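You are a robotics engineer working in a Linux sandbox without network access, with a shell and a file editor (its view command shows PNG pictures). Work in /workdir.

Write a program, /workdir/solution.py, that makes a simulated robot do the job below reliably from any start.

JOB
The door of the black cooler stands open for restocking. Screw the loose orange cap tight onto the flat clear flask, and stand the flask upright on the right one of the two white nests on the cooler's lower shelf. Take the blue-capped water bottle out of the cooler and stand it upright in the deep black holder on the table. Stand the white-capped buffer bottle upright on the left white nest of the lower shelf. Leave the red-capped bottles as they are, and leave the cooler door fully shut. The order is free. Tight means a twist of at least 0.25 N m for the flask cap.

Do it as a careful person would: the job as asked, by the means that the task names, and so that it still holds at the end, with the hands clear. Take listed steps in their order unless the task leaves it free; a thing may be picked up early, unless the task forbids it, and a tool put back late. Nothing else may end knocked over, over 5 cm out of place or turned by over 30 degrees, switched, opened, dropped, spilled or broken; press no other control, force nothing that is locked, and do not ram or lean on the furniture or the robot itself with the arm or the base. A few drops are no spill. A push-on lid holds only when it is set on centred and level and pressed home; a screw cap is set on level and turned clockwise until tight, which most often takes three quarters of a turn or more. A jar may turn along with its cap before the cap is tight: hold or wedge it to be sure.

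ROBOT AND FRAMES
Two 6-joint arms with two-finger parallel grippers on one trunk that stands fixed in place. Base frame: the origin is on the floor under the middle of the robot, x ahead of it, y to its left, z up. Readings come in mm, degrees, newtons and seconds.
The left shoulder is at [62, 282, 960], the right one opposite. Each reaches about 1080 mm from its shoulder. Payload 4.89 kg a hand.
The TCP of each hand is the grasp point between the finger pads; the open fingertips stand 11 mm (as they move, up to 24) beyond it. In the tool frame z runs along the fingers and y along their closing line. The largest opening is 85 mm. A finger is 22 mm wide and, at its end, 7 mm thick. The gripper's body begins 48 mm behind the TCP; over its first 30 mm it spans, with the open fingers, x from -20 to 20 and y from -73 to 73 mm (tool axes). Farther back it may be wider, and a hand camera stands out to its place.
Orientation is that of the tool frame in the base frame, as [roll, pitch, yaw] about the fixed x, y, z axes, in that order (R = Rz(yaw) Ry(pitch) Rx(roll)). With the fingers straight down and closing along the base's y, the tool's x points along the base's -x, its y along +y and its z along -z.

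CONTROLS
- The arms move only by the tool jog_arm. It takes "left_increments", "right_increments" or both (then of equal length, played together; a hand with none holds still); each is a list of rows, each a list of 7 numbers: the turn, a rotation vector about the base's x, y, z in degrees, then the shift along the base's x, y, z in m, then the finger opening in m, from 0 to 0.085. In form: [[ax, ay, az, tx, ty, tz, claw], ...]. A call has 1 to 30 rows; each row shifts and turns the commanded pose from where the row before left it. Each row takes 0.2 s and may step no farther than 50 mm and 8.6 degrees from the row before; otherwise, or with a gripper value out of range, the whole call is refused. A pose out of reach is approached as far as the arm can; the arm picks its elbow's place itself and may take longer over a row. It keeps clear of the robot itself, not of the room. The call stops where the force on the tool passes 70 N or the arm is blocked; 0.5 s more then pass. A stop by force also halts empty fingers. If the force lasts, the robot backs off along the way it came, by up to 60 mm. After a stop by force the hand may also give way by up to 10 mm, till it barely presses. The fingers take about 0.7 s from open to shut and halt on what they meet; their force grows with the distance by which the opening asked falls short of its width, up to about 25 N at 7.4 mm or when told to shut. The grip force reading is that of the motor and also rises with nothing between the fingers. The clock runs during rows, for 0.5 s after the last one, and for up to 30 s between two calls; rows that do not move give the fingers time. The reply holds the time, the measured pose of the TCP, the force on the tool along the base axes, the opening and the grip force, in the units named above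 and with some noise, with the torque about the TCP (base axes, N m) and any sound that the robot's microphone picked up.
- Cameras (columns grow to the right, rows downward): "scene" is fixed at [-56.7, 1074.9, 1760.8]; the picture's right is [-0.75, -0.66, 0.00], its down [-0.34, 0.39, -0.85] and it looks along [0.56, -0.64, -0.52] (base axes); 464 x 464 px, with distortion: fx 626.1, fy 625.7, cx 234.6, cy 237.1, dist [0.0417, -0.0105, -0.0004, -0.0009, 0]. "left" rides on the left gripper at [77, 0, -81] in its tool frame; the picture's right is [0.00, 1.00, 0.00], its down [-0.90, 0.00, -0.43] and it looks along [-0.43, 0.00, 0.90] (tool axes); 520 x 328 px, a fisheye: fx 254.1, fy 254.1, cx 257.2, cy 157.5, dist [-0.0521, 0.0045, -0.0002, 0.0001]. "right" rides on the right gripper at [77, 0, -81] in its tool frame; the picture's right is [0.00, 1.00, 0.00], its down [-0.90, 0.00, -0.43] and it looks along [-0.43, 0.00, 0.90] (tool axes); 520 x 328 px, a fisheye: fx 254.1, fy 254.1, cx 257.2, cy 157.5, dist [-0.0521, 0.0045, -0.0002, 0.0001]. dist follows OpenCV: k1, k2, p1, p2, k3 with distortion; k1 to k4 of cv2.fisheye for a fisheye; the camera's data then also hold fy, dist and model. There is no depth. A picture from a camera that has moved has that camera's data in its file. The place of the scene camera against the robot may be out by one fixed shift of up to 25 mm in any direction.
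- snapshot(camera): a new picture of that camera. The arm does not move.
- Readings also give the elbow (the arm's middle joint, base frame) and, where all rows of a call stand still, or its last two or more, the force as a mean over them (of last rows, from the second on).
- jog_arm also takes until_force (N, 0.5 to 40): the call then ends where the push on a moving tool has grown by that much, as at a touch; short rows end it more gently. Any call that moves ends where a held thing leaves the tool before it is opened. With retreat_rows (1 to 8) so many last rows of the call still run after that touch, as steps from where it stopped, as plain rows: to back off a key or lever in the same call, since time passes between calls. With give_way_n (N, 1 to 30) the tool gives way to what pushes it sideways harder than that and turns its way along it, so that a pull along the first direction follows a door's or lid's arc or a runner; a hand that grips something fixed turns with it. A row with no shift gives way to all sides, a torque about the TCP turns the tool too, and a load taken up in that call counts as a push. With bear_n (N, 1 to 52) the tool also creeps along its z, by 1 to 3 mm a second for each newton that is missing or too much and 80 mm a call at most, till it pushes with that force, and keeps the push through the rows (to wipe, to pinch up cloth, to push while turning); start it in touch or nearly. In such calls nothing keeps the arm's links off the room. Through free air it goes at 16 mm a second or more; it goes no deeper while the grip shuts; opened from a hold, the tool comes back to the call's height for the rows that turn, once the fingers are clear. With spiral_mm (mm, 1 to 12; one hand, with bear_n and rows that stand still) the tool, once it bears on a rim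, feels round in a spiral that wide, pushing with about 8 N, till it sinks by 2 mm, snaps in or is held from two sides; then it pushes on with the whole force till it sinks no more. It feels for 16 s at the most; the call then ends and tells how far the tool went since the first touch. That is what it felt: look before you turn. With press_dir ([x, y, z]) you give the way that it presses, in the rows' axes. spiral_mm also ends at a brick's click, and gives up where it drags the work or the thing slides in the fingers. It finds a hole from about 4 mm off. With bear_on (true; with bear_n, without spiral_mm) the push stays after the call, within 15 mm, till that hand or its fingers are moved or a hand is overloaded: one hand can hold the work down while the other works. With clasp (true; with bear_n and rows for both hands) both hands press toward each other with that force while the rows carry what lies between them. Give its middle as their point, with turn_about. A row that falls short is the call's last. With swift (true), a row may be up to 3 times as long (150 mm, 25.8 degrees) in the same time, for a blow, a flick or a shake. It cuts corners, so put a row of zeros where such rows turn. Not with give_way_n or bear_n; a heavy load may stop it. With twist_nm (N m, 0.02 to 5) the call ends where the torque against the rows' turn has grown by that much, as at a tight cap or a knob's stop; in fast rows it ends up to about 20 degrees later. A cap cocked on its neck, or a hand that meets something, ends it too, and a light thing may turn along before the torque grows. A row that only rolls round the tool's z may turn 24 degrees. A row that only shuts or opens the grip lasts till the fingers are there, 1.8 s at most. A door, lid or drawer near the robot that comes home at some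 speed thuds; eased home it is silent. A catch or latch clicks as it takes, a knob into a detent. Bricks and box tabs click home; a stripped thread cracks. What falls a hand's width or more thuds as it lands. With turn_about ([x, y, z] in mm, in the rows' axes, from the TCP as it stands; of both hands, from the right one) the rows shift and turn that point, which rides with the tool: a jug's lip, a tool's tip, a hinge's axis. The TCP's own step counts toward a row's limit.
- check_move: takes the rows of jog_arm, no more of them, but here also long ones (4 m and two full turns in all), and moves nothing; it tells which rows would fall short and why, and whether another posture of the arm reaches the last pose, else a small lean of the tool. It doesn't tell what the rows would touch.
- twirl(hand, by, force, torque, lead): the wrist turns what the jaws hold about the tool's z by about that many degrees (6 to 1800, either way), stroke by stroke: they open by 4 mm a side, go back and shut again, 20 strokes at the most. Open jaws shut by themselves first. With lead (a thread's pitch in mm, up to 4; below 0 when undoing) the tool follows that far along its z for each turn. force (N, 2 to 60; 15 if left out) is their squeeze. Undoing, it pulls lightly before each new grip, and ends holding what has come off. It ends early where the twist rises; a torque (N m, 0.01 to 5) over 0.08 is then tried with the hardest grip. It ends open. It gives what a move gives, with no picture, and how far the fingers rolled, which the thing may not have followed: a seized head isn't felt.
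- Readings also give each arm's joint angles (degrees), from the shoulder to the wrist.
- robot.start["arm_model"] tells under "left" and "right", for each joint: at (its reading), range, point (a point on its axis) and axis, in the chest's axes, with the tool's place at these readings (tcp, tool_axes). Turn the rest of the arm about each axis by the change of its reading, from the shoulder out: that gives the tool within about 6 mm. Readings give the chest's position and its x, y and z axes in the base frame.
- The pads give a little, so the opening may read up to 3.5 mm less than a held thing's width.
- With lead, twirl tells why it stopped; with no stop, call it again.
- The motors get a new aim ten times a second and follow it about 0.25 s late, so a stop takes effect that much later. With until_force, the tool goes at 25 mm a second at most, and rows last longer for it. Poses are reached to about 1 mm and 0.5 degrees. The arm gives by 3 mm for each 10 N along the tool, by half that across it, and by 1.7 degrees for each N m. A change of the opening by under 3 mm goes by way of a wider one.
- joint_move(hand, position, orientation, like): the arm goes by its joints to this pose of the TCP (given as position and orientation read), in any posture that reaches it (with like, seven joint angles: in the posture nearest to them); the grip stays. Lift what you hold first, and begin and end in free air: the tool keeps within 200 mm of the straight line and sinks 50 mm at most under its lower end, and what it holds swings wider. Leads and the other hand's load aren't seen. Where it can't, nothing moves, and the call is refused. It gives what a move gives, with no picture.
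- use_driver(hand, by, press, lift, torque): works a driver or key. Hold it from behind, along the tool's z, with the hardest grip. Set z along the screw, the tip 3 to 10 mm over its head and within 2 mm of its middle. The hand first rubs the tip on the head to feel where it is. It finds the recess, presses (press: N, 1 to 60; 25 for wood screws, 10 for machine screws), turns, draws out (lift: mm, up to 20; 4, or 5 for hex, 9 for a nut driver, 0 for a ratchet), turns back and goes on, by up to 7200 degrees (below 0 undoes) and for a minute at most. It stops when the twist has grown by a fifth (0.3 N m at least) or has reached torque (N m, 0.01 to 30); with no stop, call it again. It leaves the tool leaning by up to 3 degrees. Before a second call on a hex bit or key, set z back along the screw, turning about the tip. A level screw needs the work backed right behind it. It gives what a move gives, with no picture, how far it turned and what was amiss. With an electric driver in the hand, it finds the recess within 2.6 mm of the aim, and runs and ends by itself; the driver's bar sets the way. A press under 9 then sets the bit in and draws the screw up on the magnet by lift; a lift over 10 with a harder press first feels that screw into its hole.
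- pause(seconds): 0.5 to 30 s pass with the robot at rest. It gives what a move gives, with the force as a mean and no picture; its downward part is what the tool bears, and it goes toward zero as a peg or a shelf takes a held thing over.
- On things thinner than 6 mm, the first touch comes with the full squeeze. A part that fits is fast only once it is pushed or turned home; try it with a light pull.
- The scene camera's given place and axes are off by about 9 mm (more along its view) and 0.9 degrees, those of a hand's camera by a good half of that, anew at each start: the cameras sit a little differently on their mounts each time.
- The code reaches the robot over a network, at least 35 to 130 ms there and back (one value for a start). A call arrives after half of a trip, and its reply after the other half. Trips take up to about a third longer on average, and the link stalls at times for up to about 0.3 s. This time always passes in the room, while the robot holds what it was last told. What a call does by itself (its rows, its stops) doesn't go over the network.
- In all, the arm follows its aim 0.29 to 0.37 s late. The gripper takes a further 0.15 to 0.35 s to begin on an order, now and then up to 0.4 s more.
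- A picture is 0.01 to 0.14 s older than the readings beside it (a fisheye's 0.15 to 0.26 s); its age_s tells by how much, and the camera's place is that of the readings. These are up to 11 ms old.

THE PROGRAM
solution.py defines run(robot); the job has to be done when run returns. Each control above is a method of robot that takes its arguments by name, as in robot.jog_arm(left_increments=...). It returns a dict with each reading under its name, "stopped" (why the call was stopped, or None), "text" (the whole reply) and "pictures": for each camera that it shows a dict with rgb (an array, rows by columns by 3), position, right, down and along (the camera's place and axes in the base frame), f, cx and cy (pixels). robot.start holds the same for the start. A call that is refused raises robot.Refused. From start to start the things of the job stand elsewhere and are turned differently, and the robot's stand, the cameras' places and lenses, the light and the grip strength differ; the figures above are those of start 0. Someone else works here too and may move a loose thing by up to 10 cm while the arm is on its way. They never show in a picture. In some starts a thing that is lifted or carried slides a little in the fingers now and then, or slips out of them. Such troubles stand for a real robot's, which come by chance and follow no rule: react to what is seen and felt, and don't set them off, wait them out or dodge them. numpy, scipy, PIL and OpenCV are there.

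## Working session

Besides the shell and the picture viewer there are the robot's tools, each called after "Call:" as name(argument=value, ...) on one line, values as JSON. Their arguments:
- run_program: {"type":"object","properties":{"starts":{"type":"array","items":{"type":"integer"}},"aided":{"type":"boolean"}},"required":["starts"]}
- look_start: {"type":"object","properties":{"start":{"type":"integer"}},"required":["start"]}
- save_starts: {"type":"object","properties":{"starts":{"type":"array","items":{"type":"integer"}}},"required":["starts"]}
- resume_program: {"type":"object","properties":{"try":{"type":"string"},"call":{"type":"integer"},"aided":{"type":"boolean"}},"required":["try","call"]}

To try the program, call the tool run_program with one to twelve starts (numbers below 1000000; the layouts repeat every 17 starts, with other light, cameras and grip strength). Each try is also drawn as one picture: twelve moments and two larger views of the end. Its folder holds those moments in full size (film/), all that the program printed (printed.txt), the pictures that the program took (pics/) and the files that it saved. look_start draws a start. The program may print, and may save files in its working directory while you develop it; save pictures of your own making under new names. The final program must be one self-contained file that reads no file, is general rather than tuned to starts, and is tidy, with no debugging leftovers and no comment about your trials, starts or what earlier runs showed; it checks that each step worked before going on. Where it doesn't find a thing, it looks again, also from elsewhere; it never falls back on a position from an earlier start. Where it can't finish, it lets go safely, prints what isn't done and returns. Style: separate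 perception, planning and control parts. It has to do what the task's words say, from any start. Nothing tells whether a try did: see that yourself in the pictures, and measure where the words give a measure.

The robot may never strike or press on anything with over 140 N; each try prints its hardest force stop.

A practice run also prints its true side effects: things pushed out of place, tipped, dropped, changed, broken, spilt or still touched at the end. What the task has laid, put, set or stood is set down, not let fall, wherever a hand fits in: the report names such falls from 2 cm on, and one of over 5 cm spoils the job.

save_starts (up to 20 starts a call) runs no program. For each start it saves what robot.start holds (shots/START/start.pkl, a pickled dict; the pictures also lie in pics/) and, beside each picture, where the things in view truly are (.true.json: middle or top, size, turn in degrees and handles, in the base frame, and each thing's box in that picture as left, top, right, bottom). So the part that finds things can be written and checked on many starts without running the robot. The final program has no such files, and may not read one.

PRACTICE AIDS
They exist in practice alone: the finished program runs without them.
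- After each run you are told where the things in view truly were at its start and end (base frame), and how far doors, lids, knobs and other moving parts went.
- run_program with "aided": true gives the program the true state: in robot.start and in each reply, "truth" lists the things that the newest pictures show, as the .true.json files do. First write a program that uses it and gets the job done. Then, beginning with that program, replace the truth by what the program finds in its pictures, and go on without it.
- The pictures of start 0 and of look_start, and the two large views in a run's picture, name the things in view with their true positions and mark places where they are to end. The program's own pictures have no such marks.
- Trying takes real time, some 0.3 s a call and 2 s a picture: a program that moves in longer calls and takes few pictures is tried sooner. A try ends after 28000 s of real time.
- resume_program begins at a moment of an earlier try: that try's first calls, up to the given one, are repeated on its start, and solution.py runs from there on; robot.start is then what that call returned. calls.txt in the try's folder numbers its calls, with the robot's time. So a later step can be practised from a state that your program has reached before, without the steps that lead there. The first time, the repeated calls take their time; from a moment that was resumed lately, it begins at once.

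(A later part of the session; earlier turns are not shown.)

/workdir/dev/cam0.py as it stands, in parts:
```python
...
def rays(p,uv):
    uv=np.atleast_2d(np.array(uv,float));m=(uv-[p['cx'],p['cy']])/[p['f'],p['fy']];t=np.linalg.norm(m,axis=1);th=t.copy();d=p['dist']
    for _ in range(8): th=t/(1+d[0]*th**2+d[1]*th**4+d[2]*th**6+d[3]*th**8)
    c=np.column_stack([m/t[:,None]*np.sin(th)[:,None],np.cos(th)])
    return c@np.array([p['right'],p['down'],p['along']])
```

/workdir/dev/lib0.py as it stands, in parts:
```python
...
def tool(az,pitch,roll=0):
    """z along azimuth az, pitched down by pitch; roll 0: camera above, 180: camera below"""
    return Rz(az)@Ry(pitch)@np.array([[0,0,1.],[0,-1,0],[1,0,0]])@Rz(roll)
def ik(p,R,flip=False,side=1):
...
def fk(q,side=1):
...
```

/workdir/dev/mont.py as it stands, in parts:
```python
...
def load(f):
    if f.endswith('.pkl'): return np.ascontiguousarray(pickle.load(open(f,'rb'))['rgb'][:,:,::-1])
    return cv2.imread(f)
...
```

```bash
cd /workdir; cat dev/ex11.py; cat dev/coll.py; cat dev/cam0.py; cat dev/fit0.py
```

```text
SEEN={}
def note(a,tag=''):
    r=a.last;out=[]
    for t in r.get('truth') or []:
        n=t['name']
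        if n in('cooler door','bottle cap','deep plate holder','medium bottle'): continue
        c=np.array(t.get('centre') or t.get('top'));rel=a.R.T@(c-a.p)
        if n in SEEN and np.abs(c-SEEN[n][0]).max()>2:
            if np.linalg.norm(rel)<110 and a.w==0: 
                if np.abs(rel-SEEN[n][1]).max()>2.5 or abs(t.get('tilt',0)-SEEN[n][2])>1: out.append(f'{n[:9]} rel {np.round(SEEN[n][1])}->{np.round(rel)} tilt {t.get("tilt")}')
            else: out.append(f'MOVED {n} {SEEN[n][0]}->{c} yaw {t["yaw"]} tilt {t.get("tilt")}')
        if a.h=='left': SEEN[n]=(c,rel,t.get('tilt',0))
    st=r['stopped']
    if st and 'as much as was asked' in st: st=None
    if 'out of reach' in r['text']: st='SHORT '+r['text'][r['text'].index('out of reach'):][:150]
    if out or st or tag: print(tag,'t',r['t'],a.h[0],np.round(a.p),'w',r[a.h+'_width'],r[a.h+'_finger_force'],*out,st or '')
_jog=Arm.jog
def jog(s,rows,**k):
    if len(rows)<29 and not k: rows=list(rows)+[[0,0,0,0,0,0,rows[-1][6]]]*2
    _jog(s,rows,**k);note(s);return s.last
Arm.jog=jog
def go(s,p=None,R=None,w=None,**k):
    if w is not None: s.w=w
    s.follow([(s.p if p is None else p,s.R if R is None else R)],**k)
Arm.go=go
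def C(d,n): return np.array(T(d,n).get('centre') or T(d,n).get('top'))
class Lost(Exception): pass
def run(robot):
    L=Arm(robot,'left');Rr=Arm(robot,'right')
    try: job(robot,L,Rr)
    except Lost:
        extra(L.last);L.look('lost');note(L,'lost');print({k:v[0] for k,v in SEEN.items()})
def job(robot,L,Rr):
    S=robot.start;note(L)
    def held(tag):
        note(L,tag)
        if L.last['left_width']<15: raise Lost()
    L.go((520,130,1250),tool(-20,62,180));d=L.snap('n0');N=C(d,'lower left cooler nest');off=N-[800,0,1015]
    L.go(off+(620,-20,1230),tool(-10,70,180));L.snap('n1');L.go(off+(560,200,1230),tool(-10,80,180))
    L.go(off+(640,480,1150),down(0));L.snap('s0');L.go(off+(760,520,1090),down(-80));L.snap('s1');L.go(off+(790,480,1080),down(0));L.snap('s2');L.go(off+(770,460,1090),down(90));d=L.snap('s3');note(L)
    c=C(d,'flask cap')
    for k in range(3):
        f=SEEN['culture flask'][0];yaw=np.degrees(np.arctan2(*(f-c)[1::-1]))
        L.viaq([ik((c[0],c[1],1030),down(yaw))]);L.go((c[0],c[1],900),w=50);d=L.snap('cap');c2=C(d,'flask cap')
        if np.abs(c2-c).max()<=1: break
        L.go((c[0],c[1],1030));c=c2
    L.go((c[0],c[1],826),step=15)
    L.grip(0);held('capgrip')
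    for z in (850,900,1020): L.go((c[0],c[1],z));held('')
    for k in range(4):
        f=SEEN['culture flask'][0];L.go((f[0],f[1],1020));d=L.snap();F=T(d,'culture flask');f=C(d,'culture flask');yaw=(F['yaw']+90+165)%180-165
        R=down(yaw);L.viaq([ik((f[0],f[1],1010),R)]);d=L.snap('above');held('')
        if np.abs(C(d,'culture flask')-f).max()>1: continue
        cb=L.R.T@(C(d,'flask cap')-L.p)+[0,0,8.5];s=R[:,1];top=np.array([f[0],f[1],956.])
        def pose(a,ds,dz):
            Rt=Rot.from_rotvec(np.cross([0,0,1],s)*a,degrees=True).as_matrix()@R
            return top+ds*s+[0,0,dz]-Rt@cb,Rt
        L.follow([pose(14,4,12)]);L.snap('tilted');L.follow([pose(14,4,-6)],step=2,until_force=2)
        dz=L.p[2]-pose(14,4,0)[0][2]
        L.follow([pose(14,4,dz+1),pose(14,-3.5,dz+1),pose(10,-3.5,dz-1.5),pose(0,-3,dz-1),pose(0,0,dz-2)],step=1.5,dstep=3)
        L.follow([pose(0,0,-20)],step=2,until_force=3);e=L.p[2]-pose(0,0,0)[0][2];held(f'hook {dz:.1f} {e:.1f}')
        if e<-8: break
        L.go(L.p+[0,0,30])
    L.grip(45);L.viaq([ik((f[0],f[1],965),down(30))]);L.snap('seated');L.grip(0)
    L.jog([[0,0,-12,0,0,0,0]]*16,bear_n=8,twist_nm=0.2);held('turned')
    y0=(T(L.last,'culture flask')['yaw']+150)%180-150
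    L.grip(45);L.viaq([ik((f[0],f[1],962),down(y0))]);L.snap('regrasp');L.grip(0);held('regrasp')
    L.go(L.p+[0,0,30]);held('')
    M=np.array([-340,180,1020.]);H=tool(80,0,180)
    Rr.go((300,-450,1230));Rr.viaq([[-10,-48,0,108,60,90,-10],[138,-48,0,108,60,90,0],[138,0,0,110,170,120,0]])
    Rr.w=75;Rr.viaq([ik(M-90*H[:,2],H,0,-1)])
    z=1117
    L.go((f[0],f[1],1160));held('');L.viaq([ik((650,430,1170),down(0))]);held('');L.snap('carried')
    for p,R in [((500,430,1170),down(0)),((270,290,1200),down(0))]: L.go(p,R);held('')
    L.viaq([[0,-44,0,114,70,90,0],[145,-44,0,114,70,90,0]]);held('')
    L.viaq([ik((M[0],M[1]+60,z+15),down(-100))]);L.go((M[0],M[1],z),down(-100));held('meet');L.snap('meet');Rr.snap('r1')
    Rr.go(M-6*H[:,2],H,step=20);Rr.grip(0);note(Rr,'rgrip');out=[]
    for i in range(30):
        L.jog([[0,0,-4,0,0,0,0]]*2+[[0]*7]*2,twist_nm=0.6);out.append(L.last['left_ft_torque'][2])
        if out[-1]>0.36 or L.last['stopped']: break
    r=robot.pause(seconds=1);print('tight',out,r['left_ft_torque'],r['right_ft_torque'],r['left_joint angles'][6],L.last['stopped'])
    L.grip(45);L.go((M[0],M[1],z),down(-100));L.grip(0);held('');Rr.grip(75);Rr.go(M-90*H[:,2],H);Rr.viaq([[138,0,0,110,170,120,0]])
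    L.go((M[0],M[1]+60,z+15));L.viaq([[145,-44,0,114,70,90,0],[0,-44,0,114,70,90,0]]);held('')
    for p,R in [((270,290,1200),down(0)),((500,430,1170),down(0)),((f[0],f[1],1170),down(0)),((f[0],f[1],985),down(0))]: L.go(p,R);held('')
    L.snap('back');L.go((f[0],f[1],945),step=3,until_force=3);held('fdown');L.grip(85);L.go((f[0],f[1],1100));d=L.snap('fset');tr(d,'culture flask','flask cap')
    Rr.viaq([[138,-48,0,108,60,90,0]])
    L.go((400,400,1250),down(0))
    for q in ([-30,-35,0,115,40,25,0],[-30,-35,0,115,15,-25,0],ik((480,330,1200),tool(0,25),1)):
        L.joint(q)
    def carry(name,R,h,dest,R2,via1,via2,lift,drop):
        fl='flask' in name;sh=np.array([1,1,0])*(12 if fl else 2)
        for k in range(3):
            b=SEEN[name][0];foot=b[2]-(78 if fl else 88);g=np.array([b[0],b[1],foot+h])-sh*R[:,2]
            back=g-110*R[:,2]
            if k==0: L.follow(via1+[(back+[0,0,min(lift,130)],R)]);L.snap(name[:3]+'high')
            L.go(back,R);d=L.snap(name[:3]);note(L)
            if np.abs(C(d,name)-b).max()<=1: break
        L.go(g,R,step=20);L.snap(name[:3]+'open');L.grip(0);held('grip '+name)
        for i,(p,Rm) in enumerate([(g+[0,0,25],R),(g+[0,0,lift],R)]+via2):
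            L.go(p,Rm,step=30);held('')
        d=L.snap(name[:3]+'mid');D=C(d,dest) if T(d,dest) else SEEN[dest][0];D=D+[0,0,h]-sh*R2[:,2]
        L.go(D+[0,0,drop]-(170 if 'nest' in dest else 0)*R2[:,2]*[1,1,0],R2,step=30);held('');L.go(D+[0,0,drop],R2,step=30);held('')
        d=L.snap(name[:3]+'held');note(L)
        if T(d,dest): D=C(d,dest)+[0,0,h]-sh*R2[:,2];L.go(D+[0,0,drop],R2)
        L.go(D+[0,0,25]);L.go(D-[0,0,15],step=3,until_force=3);held('down');L.grip(85);L.go(L.p-(170 if 'nest' in dest else 70)*R2[:,2]*[1,1,0],step=25);d=L.snap(name[:3]+'set');tr(d,name,dest)
        if 'nest' not in dest: L.go(L.p+[0,0,200])
    R=tool(-10,10);R0=tool(0,10)
    carry('culture flask',tool(0,15),85,'lower right cooler nest',tool(-15,15),[],[(off+[600,380,1130],tool(0,15)),(off+[570,100,1140],tool(-15,15))],220,30)
    L.go(off+[600,40,1130],R)
    carry('sterile water bottle',R,100,'deep plate holder seat',R0,[],[(off+[600,40,1140],R),(off+[570,150,1140],R),(off+[570,350,1140],R0)],25,90)
    carry('buffer bottle',tool(3,10),100,'lower left cooler nest',R,[],[(off+[570,450,1140],R0),(off+[570,150,1140],R)],220,30)
    L.follow([(off+[560,100,1150],R),(off+[560,400,1150],R0),(off+[680,570,1130],R0)])
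    def push(ang):
        u=np.array([-np.sin(np.radians(ang)),np.cos(np.radians(ang)),0]);n=np.array([-u[1],u[0],0])
        R=tool(10+ang*.3,20,180);return np.array([666,-341,1270])+off+548*u+2*n-24*R[:,2],R
    q=ik(*push(71),0,-1)
    Rr.w=0;Rr.viaq([[q[0],-48,0,108,60,90,0],q]);Rr.snap('door0')
    for a in ([70,68,66,63,60],[55,50,45,40,35],[30,25,20,15,10,8],[7,6,5]):
        Rr.follow([push(x) for x in a],step=15);print(a[-1],Rr.p-push(a[-1])[0],Rr.last['right_ft_force'],T(Rr.last,'cooler door') and T(Rr.last,'cooler door')['now'])
    Rr.follow([push(x) for x in (3,1,-1,-2)],step=3,until_force=12);print(Rr.p-push(0)[0],Rr.last['right_ft_force'],T(Rr.last,'cooler door') and T(Rr.last,'cooler door')['now']);extra(Rr.last)
    Rr.go(Rr.p-[100,0,0]);Rr.snap('shut')
from lib0 import *
def spheres(q,side=1,flask=False):
    p,R,P=fk(q,side);S,E1,E2,W1,W2,C=P
    B=np.array([60,420*side,960.]);j=(S-B)/138;a=(C-W2)/100;z=R[:,2]
    caps=[('base',B-[0,0,150],B,62),('sh',B,S+j*20,62),('upper',S,E1,56),('elbow',E1+j*20,E2-j*5,60),('fore',E2,W1,44),('w1',W1-j*20,W2,42),('w2',W2-a*20,C,42),('w3',C-z*20,C+z*150,42),
      ('grip',p-z*60-R[:,1]*52,p-z*60+R[:,1]*52,24),('f1',p-z*40-R[:,1]*50,p+z*5-R[:,1]*46,13),('f2',p-z*40+R[:,1]*50,p+z*5+R[:,1]*46,13),('cam',p+R@[45,0,-115],p+R@[80,0,-90],24)]
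    pts=[];rs=[];nm=[]
    for n,u,v,r in caps:
        k=int(np.linalg.norm(u-v)/20)+2
        pts.append(np.linspace(u,v,k));rs+=[r]*k;nm+=[n]*k
    return np.vstack(pts),np.array(rs,float),np.array(nm)
def boxd(P,lo,hi):
    d=np.maximum(np.array(lo)-P,P-np.array(hi))
    return np.linalg.norm(np.maximum(d,0),axis=1)+np.minimum(d.max(1),0)
def env(P,off,ang=65):
    Q=P-[off[0],off[1],0]
    u=np.array([-np.sin(np.radians(ang)),np.cos(np.radians(ang)),0]);n=np.array([-u[1],u[0],0])
    H=Q-[666,-341,0];D=np.stack([H@u,H@n,H[:,2]],1)
    return {'door':boxd(D,(0,-32,820),(578,2,1720)),'handle':boxd(D,(520,0,890),(552,45,1030)),
      'table':boxd(Q,(588,-450,0),(1300,1500,800)),'cl':boxd(Q,(698,188,800),(1250,230,1720)),'cr':boxd(Q,(698,-340,800),(1250,-295,1720)),
      'cb':boxd(Q,(698,-340,800),(1250,230,890)),'s1':boxd(Q,(718,-300,995),(1250,190,1002)),'s2':boxd(Q,(718,-300,1306),(1250,190,1318)),'inc':boxd(Q,(590,770,800),(1300,1500,1800))}
OFFS=[(0,0),(-50,0),(-50,50),(0,50),(50,0),(50,50)]
def clear(q,side,offs=OFFS,ang=65,skip=()):
    P,r,nm=spheres(q,side);best=(1e9,)
    mv=~np.isin(nm,['base','sh']+list(skip))
    for o in offs:
        for k,d in env(P,o,ang).items():
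            d=np.where(mv,d-r,1e9);i=d.argmin()
            if d[i]<best[0]: best=(round(d[i]),k,str(nm[i]),o)
    d=np.where(~np.isin(nm,['base','sh','upper']),boxd(P,(-160,-560,640),(162,560,800))-r,1e9);i=d.argmin()
    if d[i]<best[0]: best=(round(d[i]),'beam',str(nm[i]))
    return best
def selfc(q,side):
    P,r,nm=spheres(q,side)
    a=np.isin(nm,['base','sh','upper','fore']);b=np.isin(nm,['w3','grip','f1','f2','cam'])
    D=np.linalg.norm(P[a][:,None]-P[b],axis=2)-r[a][:,None]-r[b]
    a=np.isin(nm,['base','sh','upper']);b=np.isin(nm,['w1','w2'])
    D2=np.linalg.norm(P[a][:,None]-P[b],axis=2)-r[a][:,None]-r[b]
    return round(min(D.min(),D2.min()))
def mutual(ql,qr):
    P,r,n=spheres(ql,1);Q,s,m=spheres(qr,-1)
    D=np.linalg.norm(P[:,None]-Q,axis=2)-r[:,None]-s
    i,j=np.unravel_index(D.argmin(),D.shape);return round(D.min()),str(n[i]),str(m[j])
LIM=np.array([[-170,170],[-95,112],[0,0],[2,164],[-66,273],[-170,170],[-175,175]])
def margin(q):
    i=[0,1,3,4,5,6];return min((q-LIM[:,0])[i].min(),(LIM[:,1]-q)[i].min(),abs(q[5])-10)
def mast(q,side):
    P,r,nm=spheres(q,side)
    d=np.minimum(np.hypot(np.hypot(P[:,0]+80,P[:,1]),np.maximum(P[:,2]-1500,0))-30,boxd(P,(-110,-70,1420),(40,70,1530)))-r
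    i=d.argmin();return round(d[i]),'mast',str(nm[i])
def path(qs,side,ang=65,offs=OFFS):
    for a,b in zip(qs[:-1],qs[1:]):
        Q=np.linspace(a,b,25)
        print('  ',np.round(b),fk(b,side)[0],min(clear(q,side,offs,ang) for q in Q),min(mast(q,side) for q in Q),min(selfc(q,side) for q in Q),round(min(margin(q) for q in Q)))
import numpy as np, pickle, cv2
def project(p,P):
    P=np.asarray(P,float)
    Rm=np.array([p['right'],p['down'],p['along']],float)
    c=(P-np.array(p['position']))@Rm.T
    d=np.array(p['dist'])
    if p['model']=='fisheye':
        r=np.hypot(c[...,0],c[...,1])+1e-12
        th=np.arctan2(r,c[...,2])
        t=th*(1+d[0]*th**2+d[1]*th**4+d[2]*th**6+d[3]*th**8)
        return np.stack([p['f']*t*c[...,0]/r+p['cx'],p['fy']*t*c[...,1]/r+p['cy']],-1)
    x=c[...,0]/c[...,2];y=c[...,1]/c[...,2];r2=x*x+y*y
    k=1+d[0]*r2+d[1]*r2**2+d[4]*r2**3
    return np.stack([p['f']*(x*k+2*d[2]*x*y+d[3]*(r2+2*x*x))+p['cx'],p['fy']*(y*k+d[2]*(r2+2*y*y)+2*d[3]*x*y)+p['cy']],-1)
def ortho(p,z,x0,x1,y0,y1,s=1.0,gamma=0.6,grid=100):
    xs=np.arange(x1,x0,-s);ys=np.arange(y1,y0,-s)
    X,Y=np.meshgrid(xs,ys,indexing='ij')
    uv=project(p,np.stack([X,Y,np.full_like(X,z)],-1)).astype(np.float32)
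    im=cv2.remap(np.ascontiguousarray(p['rgb'][:,:,::-1]),uv[...,0],uv[...,1],cv2.INTER_CUBIC)
    im=(255*(im/255.)**gamma).astype(np.uint8)
    if grid:
      for x in range(int(np.ceil(x0/grid))*grid,int(x1),grid):
        for y in range(int(np.ceil(y0/grid))*grid,int(y1),grid):
            c=(int((y1-y)/s),int((x1-x)/s));cv2.drawMarker(im,c,(0,255,0),0,6,1)
            if y==int(np.ceil(y0/grid))*grid: cv2.putText(im,str(x),(im.shape[1]-40,c[1]),0,0.45,(0,255,255),1)
            if x==int(np.ceil(x0/grid))*grid: cv2.putText(im,str(y),(c[0]-12,im.shape[0]-5),0,0.45,(0,255,255),1)
    return im
if __name__=='__main__':
    a=[]
    for i,c in [(0,'left'),(14,'scene')]:
        s=pickle.load(open(f'/workdir/shots/{i}/start.pkl','rb'))
        a.append(ortho(s['pictures'][c],800,450,1300,-500,1100,1.3))
    cv2.imwrite('/workdir/pics/a.png',np.vstack(a))
def rays(p,uv):
    uv=np.atleast_2d(np.array(uv,float));m=(uv-[p['cx'],p['cy']])/[p['f'],p['fy']];t=np.linalg.norm(m,axis=1);th=t.copy();d=p['dist']
    for _ in range(8): th=t/(1+d[0]*th**2+d[1]*th**4+d[2]*th**6+d[3]*th**8)
    c=np.column_stack([m/t[:,None]*np.sin(th)[:,None],np.cos(th)])
    return c@np.array([p['right'],p['down'],p['along']])
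import pickle,cv2,numpy as np
from scipy.optimize import least_squares
from scipy.spatial.transform import Rotation as Rot
from cam0 import project
np.set_printoptions(precision=2,suppress=True,linewidth=200)
R='../runs/003_start0/'
V={k:pickle.load(open(R+k+'.pkl','rb')) for k in 'abcdefghijk'}
def corr(p,c):
    q=dict(p);M=np.array([p['right'],p['down'],p['along']]).T
    M2=M@Rot.from_rotvec(c[3:],degrees=True).as_matrix()
    q['position']=np.array(p['position'])+M@c[:3];q['right'],q['down'],q['along']=M2.T
    return q
def cyl(c,r,z0,z1,n=48):
    a=np.linspace(0,2*np.pi,n,endpoint=False)
    return np.array([[c[0]+r*np.cos(t),c[1]+r*np.sin(t),z] for z in (z0,z1) for t in a])
A=np.linspace(0,2*np.pi,16,endpoint=False);D=np.stack([np.cos(A),np.sin(A)],1)
def support(p,kind,near,rad):
    im=cv2.resize(p['rgb'].astype(np.float32),None,fx=4,fy=4,interpolation=cv2.INTER_CUBIC)
    s=im[...,0]-im[...,2] if kind=='o' else im[...,2]-im[...,0]
    Y,X=np.mgrid[:s.shape[0],:s.shape[1]];X=(X+.5)/4-.5;Y=(Y+.5)/4-.5
    w=np.hypot(X-near[0],Y-near[1])<rad
    bg=np.median(s[w&(np.hypot(X-near[0],Y-near[1])>rad-2)]);hi=np.percentile(s[w],97)
    m=w&(s>bg+0.42*(hi-bg))
    return (np.stack([X[m],Y[m]],1)@D.T).max(0)
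if __name__=='__main__':
    for k in 'abk':
        p=V[k];print(p['R'].T@(p['position']-p['tcp']),p['R'].T@p['along'],p['R'].T@p['right'])
    obs=[]
    for k in 'abcdfgh':
        p=V[k];uv=project(p,cyl((842,497),14,800,816));obs.append((k,0,support(p,'o',uv.mean(0),np.ptp(uv,axis=0).max()*.5+9)))
    for k in 'abcfh':
        p=V[k];uv=project(p,cyl((867,376),14,938,940));obs.append((k,1,support(p,'o',uv.mean(0),np.ptp(uv,axis=0).max()*.5+9)))
    for k in 'hjk':
        p=V[k];uv=project(p,cyl((800,0),20,1174,1194));obs.append((k,2,support(p,'b',uv.mean(0),np.ptp(uv,axis=0).max()*.5+12)))
    def res(x):
        o=[x[:3]/5*.3,x[3:6]/.5*.3]
        M=[cyl(x[6:8],x[8],800,x[9]),cyl((867,376),x[10],x[11],x[12]),cyl((800,0),x[13],x[14],x[15])]
        for k,i,s in obs: o.append((project(corr(V[k],x[:6]),M[i])@D.T).max(0)-s)
        return np.concatenate(o)
    r=least_squares(res,[0,0,0,0,0,0,842,497,14,816,14,938,940,20,1174,1194],loss='soft_l1',f_scale=.5)
    print(r.x);print(r.fun[6:].reshape(-1,16).std(1)); np.save('c0.npy',r.x[:6])
```

```bash
cd /workdir; cat dev/mont.py dev/crop.py dev/rect.py; cat summ.py; python3 - <<'E'
import json,glob
t=json.load(open(sorted(glob.glob('shots/0/pics/*scene.true.json'))[0]))
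for x in (t if isinstance(t,list) else t['things']): print(x)
E
ls runs/016_start3; ls runs/016_start3/pics | head -50
```

```text
import sys,pickle,cv2,numpy as np
def load(f):
    if f.endswith('.pkl'): return np.ascontiguousarray(pickle.load(open(f,'rb'))['rgb'][:,:,::-1])
    return cv2.imread(f)
def mont(files,cols=2,scale=1.5,gamma=0.75,out='/workdir/pics/a.png',labels=None):
    ims=[]
    for k,f in enumerate(files):
        im=load(f) if isinstance(f,str) else f
        im=cv2.resize(im,None,fx=scale,fy=scale,interpolation=cv2.INTER_CUBIC)
        im=(255*(im/255.)**gamma).astype(np.uint8)
        lab=labels[k] if labels else (f.split('/')[-1] if isinstance(f,str) else '')
        cv2.putText(im,lab,(5,16),0,0.5,(0,255,255),1)
        ims.append(im)
    H=max(i.shape[0] for i in ims);W=max(i.shape[1] for i in ims)
    ims=[cv2.copyMakeBorder(i,0,H-i.shape[0],0,W-i.shape[1],0) for i in ims]
    while len(ims)%cols: ims.append(np.zeros_like(ims[0]))
    cv2.imwrite(out,np.vstack([np.hstack(ims[i:i+cols]) for i in range(0,len(ims),cols)]))
if __name__=='__main__':
    mont(sys.argv[4:],int(sys.argv[2]),float(sys.argv[3]),out='/workdir/pics/'+sys.argv[1]+'.png')
import pickle,cv2,numpy as np
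from mont import load
def crop(f,x0,y0,x1,y1,s,gamma=0.7,tick=10):
    im=load(f) if isinstance(f,str) else f
    im=cv2.resize(im[y0:y1,x0:x1],None,fx=s,fy=s,interpolation=cv2.INTER_CUBIC)
    im=(255*(im/255.)**gamma).astype(np.uint8)
    for x in range((x0//tick+1)*tick,x1,tick):
        u=int((x-x0+.5)*s);cv2.line(im,(u,0),(u,6),(0,255,0));cv2.putText(im,str(x),(u-12,18),0,0.35,(0,255,0))
    for y in range((y0//tick+1)*tick,y1,tick):
        u=int((y-y0+.5)*s);cv2.line(im,(0,u),(6,u),(0,255,0));cv2.putText(im,str(y),(8,u+4),0,0.35,(0,255,0))
    return im
def row(ims,out='/workdir/pics/a.png'):
    H=max(i.shape[0] for i in ims)
    cv2.imwrite(out,np.hstack([cv2.copyMakeBorder(i,0,H-i.shape[0],0,4,0) for i in ims]))
import numpy as np,cv2
from cam0 import project
def plane(p,o,a,b,ar,br,s=1.0,gamma=0.6,grid=50):
    """picture of the plane o+u*a+v*b; u to the right, v upward"""
    us=np.arange(ar[0],ar[1],s*np.sign(ar[1]-ar[0]));vs=np.arange(br[1],br[0],-s)
    U,Vv=np.meshgrid(us,vs);P=np.array(o)+U[...,None]*np.array(a)+Vv[...,None]*np.array(b)
    uv=project(p,P).astype(np.float32)
    im=cv2.remap(np.ascontiguousarray(p['rgb'][:,:,::-1]),uv[...,0],uv[...,1],cv2.INTER_CUBIC)
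    im=(255*(im/255.)**gamma).astype(np.uint8)
    gu=[g for g in range(-2000,2000,grid) if min(ar)<g<max(ar)];gv=[g for g in range(-2000,2200,grid) if br[0]<g<br[1]]
    for u in gu:
        for v in gv: cv2.drawMarker(im,(int(abs(u-ar[0])/s),int((br[1]-v)/s)),(0,255,0),0,5,1)
        cv2.putText(im,str(u),(int(abs(u-ar[0])/s)-12,im.shape[0]-4),0,0.35,(0,255,255),1)
    for v in gv: cv2.putText(im,str(v),(2,int((br[1]-v)/s)+4),0,0.35,(0,255,255),1)
    return im
import json,pickle,glob,numpy as np,cv2
for i in range(17):
    s=pickle.load(open(f'shots/{i}/start.pkl','rb'))
    th={}
    for c in ['scene','left','right']:
        for t in json.load(open(f'shots/{i}/pics/000_{c}.true.json'))['things']:
            th[t['name']]=t
    print('---',i,'L',s['left_position'],s['left_orientation'],'R',s['right_position'],s['right_orientation'],'cam',s['pictures']['scene']['position'],s['pictures']['scene']['f'],s['pictures']['scene']['rgb'].shape,s['pictures']['left']['f'],s['pictures']['left']['rgb'].shape, s['pictures']['left']['model'])
    for n in sorted(th):
        t=dict(th[n]);t.pop('name');t.pop('box',0);t.pop('tilt',0);t.pop('moves',0);t.pop('axis',0)
        print('   ',n,t)
{'name': 'culture flask', 'centre': [867.0, 376.0, 878.0], 'size': [82.0, 39.0, 156.0], 'yaw': 23.0, 'tilt': 0, 'foot_top_z': [800.0, 956.0], 'box': [122, 271, 161, 333]}
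{'name': 'lower right cooler nest', 'top': [800.0, -135.0, 1015.0], 'size': [88.0, 130.0], 'yaw': -90.0}
{'name': 'sterile water bottle', 'centre': [800.0, 0.0, 1103.0], 'size': [74.0, 74.0, 176.0], 'yaw': -90.0, 'tilt': 0, 'foot_top_z': [1015.0, 1191.0], 'box': [253, 139, 284, 204]}
{'name': 'deep plate holder seat', 'top': [690.0, 372.0, 806.0], 'size': [88.0, 130.0], 'yaw': -90.0}
{'name': 'buffer bottle', 'centre': [697.0, 603.0, 888.0], 'size': [74.0, 74.0, 176.0], 'yaw': 81.0, 'tilt': 0, 'foot_top_z': [800.0, 976.0], 'box': [100, 357, 133, 431]}
{'name': 'lower left cooler nest', 'top': [800.0, 0.0, 1015.0], 'size': [88.0, 130.0], 'yaw': -90.0}
{'name': 'cooler door', 'centre': [408.0, -206.0, 1289.0], 'handles': [[165.0, -147.0, 960.0]], 'moves': 'turns', 'axis': [0.0, 0.0, 1.0], 'pivot': [666.0, -341.0, 0.0], 'now': 65.0, 'shut_open': [0.0, 120.0], 'box': [366, -2, 474, 318]}
above.pkl
back.pkl
buf.pkl
bufheld.pkl
bufhigh.pkl
bufmid.pkl
bufopen.pkl
bufset.pkl
calls.txt
cap.pkl
carried.pkl
cul.pkl
culheld.pkl
culhigh.pkl
culmid.pkl
culopen.pkl
culset.pkl
door0.pkl
film
film.png
fset.pkl
meet.pkl
n0.pkl
n1.pkl
pics
printed.txt
r1.pkl
regrasp.pkl
s0.pkl
s1.pkl
s2.pkl
s3.pkl
seated.pkl
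shut.pkl
solution.py
ste.pkl
steheld.pkl
stehigh.pkl
stemid.pkl
steopen.pkl
steset.pkl
tilted.pkl
000_left.json
000_left.png
000_right.json
000_right.png
000_scene.json
000_scene.png
002_left.json
002_left.png
005_left.json
005_left.png
009_left.json
009_left.png
011_left.json
011_left.png
014_left.json
014_left.png
016_left.json
016_left.png
021_left.json
021_left.png
030_left.json
030_left.png
033_left.json
033_left.png
035_left.json
035_left.png
044_left.json
044_left.png
051_left.json
051_left.png
064_left.json
064_left.png
072_left.json
072_left.png
073_right.json
073_right.png
105_left.json
105_left.png
109_left.json
109_left.png
118_left.json
118_left.png
120_left.json
120_left.png
123_left.json
123_left.png
130_left.json
130_left.png
133_left.json
133_left.png
```

View /workdir/start0/pics/000_scene.png

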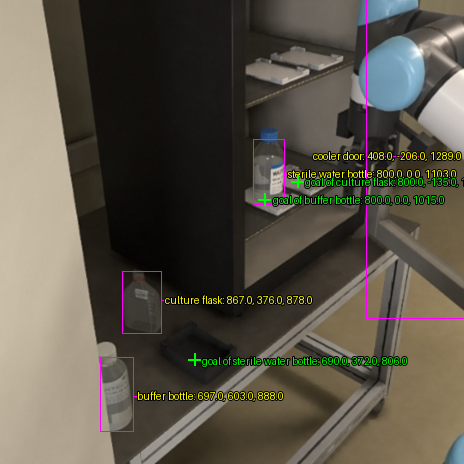

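```bash
cd /workdir/dev; R=../runs/016_start3; python3 mont.py a 2 1.5 $R/n0.pkl $R/n1.pkl $R/s0.pkl $R/s1.pkl $R/s2.pkl $R/s3.pkl; python3 mont.py b 2 1.5 $R/bufhigh.pkl $R/buf.pkl $R/r1.pkl $R/door0.pkl $R/shut.pkl $R/pics/000_left.png; cat $R/printed.txt
```

```text
capgrip t 34.9 l [850. 550. 827.] w 28.3 32.3 
 t 46.9 l [847. 407. 994.] w 28.3 32.7 flask cap rel [-0.  0. 18.]->[ 0.  0. 18.] tilt 14 
 t 54.0 l [842. 416. 977.] w 28.3 32.6 flask cap rel [ 1.  0. 19.]->[ 0. -0. 18.] tilt 0 
hook -3.1 -10.7 t 55.6 l [843. 416. 972.] w 28.3 33.2 
turned t 71.8 l [843. 416. 964.] w 27.8 32.4 
 t 74.0 l [843. 416. 964.] w 45.2 0.0 MOVED culture flask [843. 415. 878.]->[847. 405. 879.] yaw -68.0 tilt 3 MOVED flask cap [843. 415. 952.]->[845. 408. 953.] yaw 16.0 tilt 3 
 t 78.3 l [842. 416. 957.] w 45.2 0.0 MOVED culture flask [847. 405. 879.]->[849. 402. 878.] yaw -66.0 tilt 0 MOVED flask cap [845. 408. 953.]->[849. 402. 952.] yaw 18.0 tilt 0 
regrasp t 80.2 l [842. 416. 957.] w 26.3 32.7 
meet t 120.1 l [-339.  180. 1117.] w 26.3 33.3 
rgrip t 124.5 r [-340.  174. 1020.] w 39.9 32.4 
tight [0.03, 0.08, 0.12, 0.09, 0.16, 0.16, 0.29, 0.37] [-0.17, -0.5, 0.45] [-0.67, -0.85, -0.33] -30.7 None
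 t 141.8 l [-332.  173. 1116.] w 45.2 0.1 MOVED culture flask [-347.  171. 1037.]->[-342.  168. 1037.] yaw -99.0 tilt 1 MOVED flask cap [-350.  171. 1111.]->[-343.  167. 1111.] yaw -76.0 tilt 1 
 t 146.5 l [-345.  185. 1118.] w 25.1 32.8 culture f rel [-15.   9.  81.]->[-15.   2.  82.] tilt 2 flask cap rel [-18.   8.   7.]->[-17.   0.   8.] tilt 2 
 t 149.9 r [-346.  175. 1019.] w 75.1 0.0 MOVED culture flask [-346.  168. 1036.]->[-350.  169. 1036.] yaw -99.0 tilt 1 MOVED flask cap [-348.  168. 1110.]->[-351.  169. 1109.] yaw -76.0 tilt 1 
 t 151.7 r [-350.   90. 1020.] w 75.1 0.0 MOVED culture flask [-346.  168. 1036.]->[-350.  169. 1036.] yaw -99.0 tilt 1 MOVED flask cap [-348.  168. 1110.]->[-351.  169. 1109.] yaw -76.0 tilt 1 
 t 155.2 r [-395.  -27. 1233.] w 75.1 0.0 MOVED culture flask [-346.  168. 1036.]->[-350.  169. 1036.] yaw -99.0 tilt 1 MOVED flask cap [-348.  168. 1110.]->[-351.  169. 1109.] yaw -76.0 tilt 1 
 t 163.6 l [ 202.  254. 1159.] w 25.1 33.4 culture f rel [-15.   2.  82.]->[-15.   2.  82.] tilt 3 flask cap rel [-17.   0.   9.]->[-17.   0.   9.] tilt 3 
fdown t 177.3 l [842. 416. 961.] w 24.9 32.9 
 t 179.4 l [842. 416. 961.] w 85.2 0.0 MOVED culture flask [857. 417. 879.]->[854. 419. 878.] yaw 2.0 tilt 0 MOVED flask cap [859. 416. 952.]->[854. 419. 951.] yaw 25.0 tilt 0 
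    culture flask {'centre': [854.0, 419.0, 878.0], 'yaw': 2.0, 'tilt': 0, 'foot_top_z': [800.0, 956.0]}
    flask cap {'centre': [854.0, 419.0, 951.0], 'yaw': 25.0, 'tilt': 0, 'foot_top_z': [943.0, 960.0]}
grip culture flask t 205.9 l [843. 418. 885.] w 39.0 32.3 
down t 226.5 l [ 789.  -82. 1102.] w 38.4 32.0 
    culture flask {'centre': [800.0, -85.0, 1093.0], 'yaw': -14.0, 'tilt': 0, 'foot_top_z': [1015.0, 1171.0]}
    lower right cooler nest {'top': [800.0, -85.0, 1015.0], 'yaw': -90.0}
grip sterile water bottle t 241.5 l [ 816.   47. 1115.] w 71.2 33.2 
down t 261.6 l [689. 519. 906.] w 71.2 32.8 
    sterile water bottle {'centre': [692.0, 519.0, 894.0], 'yaw': -44.0, 'tilt': 0, 'foot_top_z': [806.0, 982.0]}
    deep plate holder seat {'top': [690.0, 520.0, 806.0], 'yaw': -90.0}
 t 269.5 l [ 627.  698. 1055.] w 84.8 0.0 stopped in row 8 (left hand): the force on the tool passed its limit at 70 N (the readings are from after the stop); the commanded pose is now the measured one
 t 270.8 l [ 630.  701. 1010.] w 84.8 0.2 stopped in row 4 (left hand): the force on the tool passed its limit at 70 N (the readings are from after the stop); the commanded pose is now the measured one
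 t 270.8 l [ 630.  701. 1010.] w 84.8 0.2 stopped in row 4 (left hand): the force on the tool passed its limit at 70 N (the readings are from after the stop); the commanded pose is now the measured one
grip buffer bottle t 275.7 l [738. 718. 901.] w 72.7 32.9 
 t 276.8 l [736. 720. 915.] w 72.7 32.7 stopped in row 3 (left hand): the arm was blocked; the commanded pose is now the measured one
 t 276.8 l [736. 720. 915.] w 72.7 32.7 stopped in row 3 (left hand): the arm was blocked; the commanded pose is now the measured one
 t 277.8 l [736. 720. 925.] w 72.7 32.8 stopped in row 3 (left hand): the arm was blocked; the commanded pose is now the measured one
 t 277.8 l [736. 720. 925.] w 72.7 32.8 stopped in row 3 (left hand): the arm was blocked; the commanded pose is now the measured one
down t 295.2 l [ 798.   51. 1116.] w 72.7 33.0 
    buffer bottle {'centre': [800.0, 50.0, 1103.0], 'yaw': -15.0, 'tilt': 0, 'foot_top_z': [1015.0, 1191.0]}
    lower left cooler nest {'top': [800.0, 50.0, 1015.0], 'yaw': -90.0}
60 [ 0.2  1.3 -0.3] [0.3, 0.1, 0.2] 58.8
35 [ 1.1 -2.1 -0.5] [0.3, 0.1, -0.6] 34.3
8 [-1.   1.   0.4] [0.4, -0.4, 0.4] 7.3
5 [ 0.4 -0.1 -0.1] [-0.7, -0.2, 0.4] 4.3
[-6.3  0.6 -0. ] [-1.3, 0.9, 1.3] -0.0
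   TEXT ['head pan, tilt: [6.4, 48.9]', 'heard: click', 'stops so far: 4, the hardest at 70 N', "stopped in row 19 (right hand): the force on the tool changed by as much as was asked; the commanded pose now lies on the row's line, as far along as the tool got"]
```

View /workdir/pics/a.png

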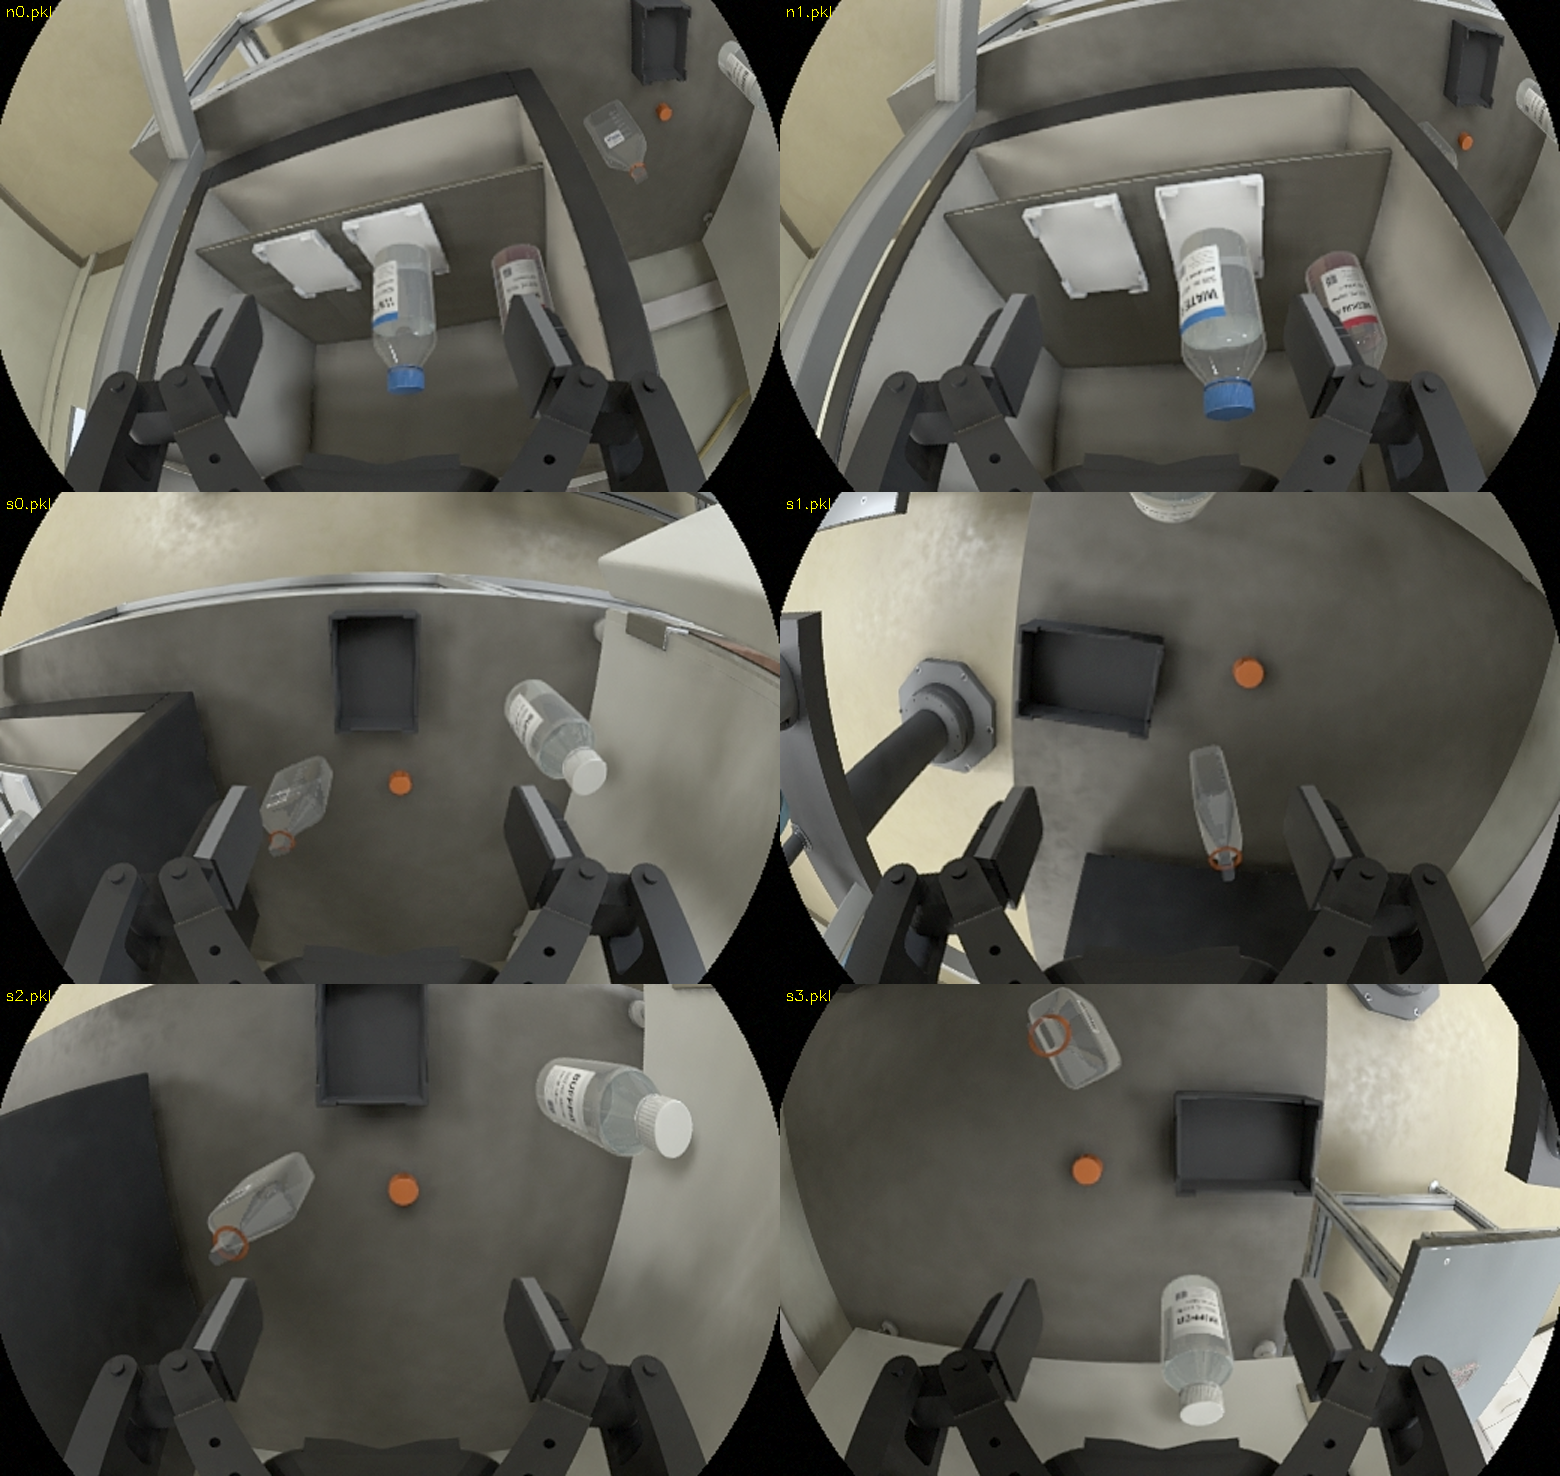

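View /workdir/pics/b.png

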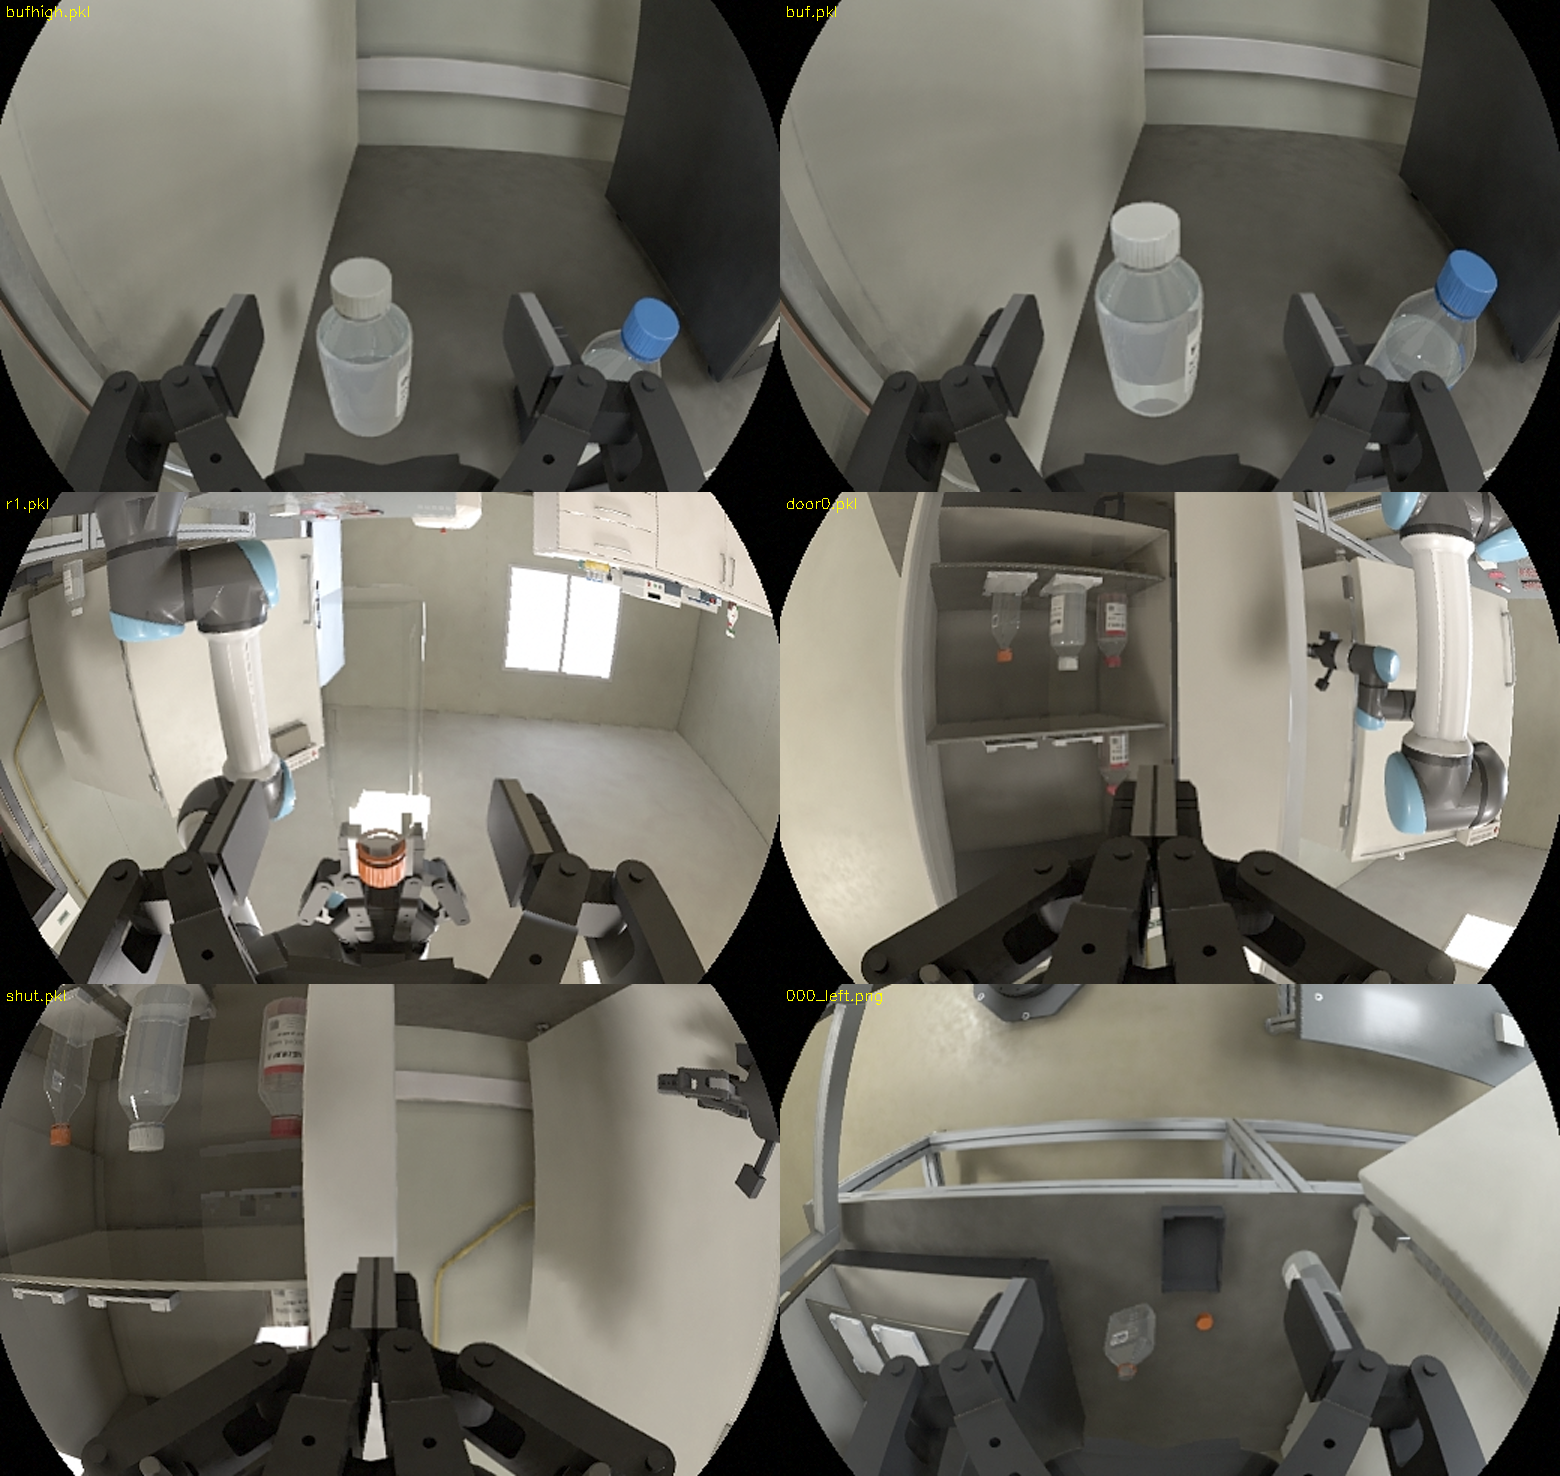

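```bash
cd /workdir/dev; cat > t1.py <<'E'
from lib0 import *
from coll import *
from cam0 import *
import json,cv2
R='../runs/016_start3/'
V={k:pickle.load(open(R+k+'.pkl','rb')) for k in 'n0 s0 s1 s2 s3 bufhigh buf r1 door0 shut'.split()}
V['l']=pickle.load(open('../shots/3/start.pkl','rb'))['pictures']['left']
def tri(obs):
    A=np.zeros((3,3));b=np.zeros(3);L=[]
    for k,u,v in obs:
        d=rays(V[k],[(u/1.5,v/1.5)])[0];o=np.array(V[k]['position']);M=np.eye(3)-np.outer(d,d);A+=M;b+=M@o;L.append((M,o))
    x=np.linalg.solve(A,b);return x,[round(np.linalg.norm(M@(x-o))) for M,o in L]
print(tri([('s0',600,562-492),('l',580,1172-984)]))
print(tri([('s0',668,630-492),('l',1400-780,1240-984)]))
print(tri([('s3',1420-780,1238-984),('l',1300-780,1040-984)]))
for p in [(627,698,1055),(630,701,1010),(736,720,915)]:
    q=ik(p,tool(3,10),1);print(q,fk(q)[2].round().tolist())
E
python3 t1.py; cat ../runs/016_start3/calls.txt | sed -n 125,150p | cut -c1-260
```

```text
(array([540.9, 772.6, 842.4]), [0, 0])
(array([594.5, 789.2, 959.8]), [1, 1])
(array([347.8, 694.5, 716.2]), [7, 7])
[-57.4  11.4   0.  106.6  11.1 -36.8 -13.6] [[176.0, 346.0, 960.0], [221.0, 416.0, 1377.0], [111.0, 487.0, 1377.0], [298.0, 778.0, 1193.0], [405.0, 710.0, 1193.0], [389.0, 686.0, 1097.0]]
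[-57.3  15.2   0.  109.3  17.8 -36.9 -13.6] [[176.0, 345.0, 960.0], [236.0, 439.0, 1370.0], [126.0, 510.0, 1370.0], [301.0, 782.0, 1148.0], [408.0, 713.0, 1148.0], [392.0, 689.0, 1052.0]]
[-48.1  33.8   0.   97.5  27.3 -45.8  -9.9] [[163.0, 328.0, 960.0], [321.0, 504.0, 1313.0], [223.0, 591.0, 1313.0], [420.0, 810.0, 1054.0], [514.0, 726.0, 1054.0], [498.0, 708.0, 957.0]]
125 251.6 s snapshot
126 254.4 s jog_arm
127 255.7 s jog_arm
128 255.8 s snapshot
129 257.2 s jog_arm
130 258.8 s jog_arm
131 261.6 s jog_arm
132 263.4 s jog_arm
133 265.1 s jog_arm
134 265.2 s snapshot
135 267.4 s jog_arm
136 269.5 s jog_arm
137 269.6 s snapshot
138 270.8 s jog_arm
139 270.9 s snapshot
140 273.6 s jog_arm
141 273.7 s snapshot
142 275.7 s jog_arm
143 276.8 s jog_arm
144 277.8 s jog_arm
145 281.4 s jog_arm
146 284.8 s jog_arm
147 284.9 s snapshot
148 287.1 s jog_arm
149 289.5 s jog_arm
150 289.6 s snapshot
```

```bash
cd /workdir/dev; ls ../runs/016_start3/film; python3 mont.py a 3 1.0 $(ls ../runs/016_start3/film/*.png | tail -6)
```

```text
00_0s.png
01_17s.png
02_45s.png
03_72s.png
04_91s.png
05_107s.png
06_137s.png
07_164s.png
08_192s.png
09_229s.png
10_285s.png
11_332s.png
```

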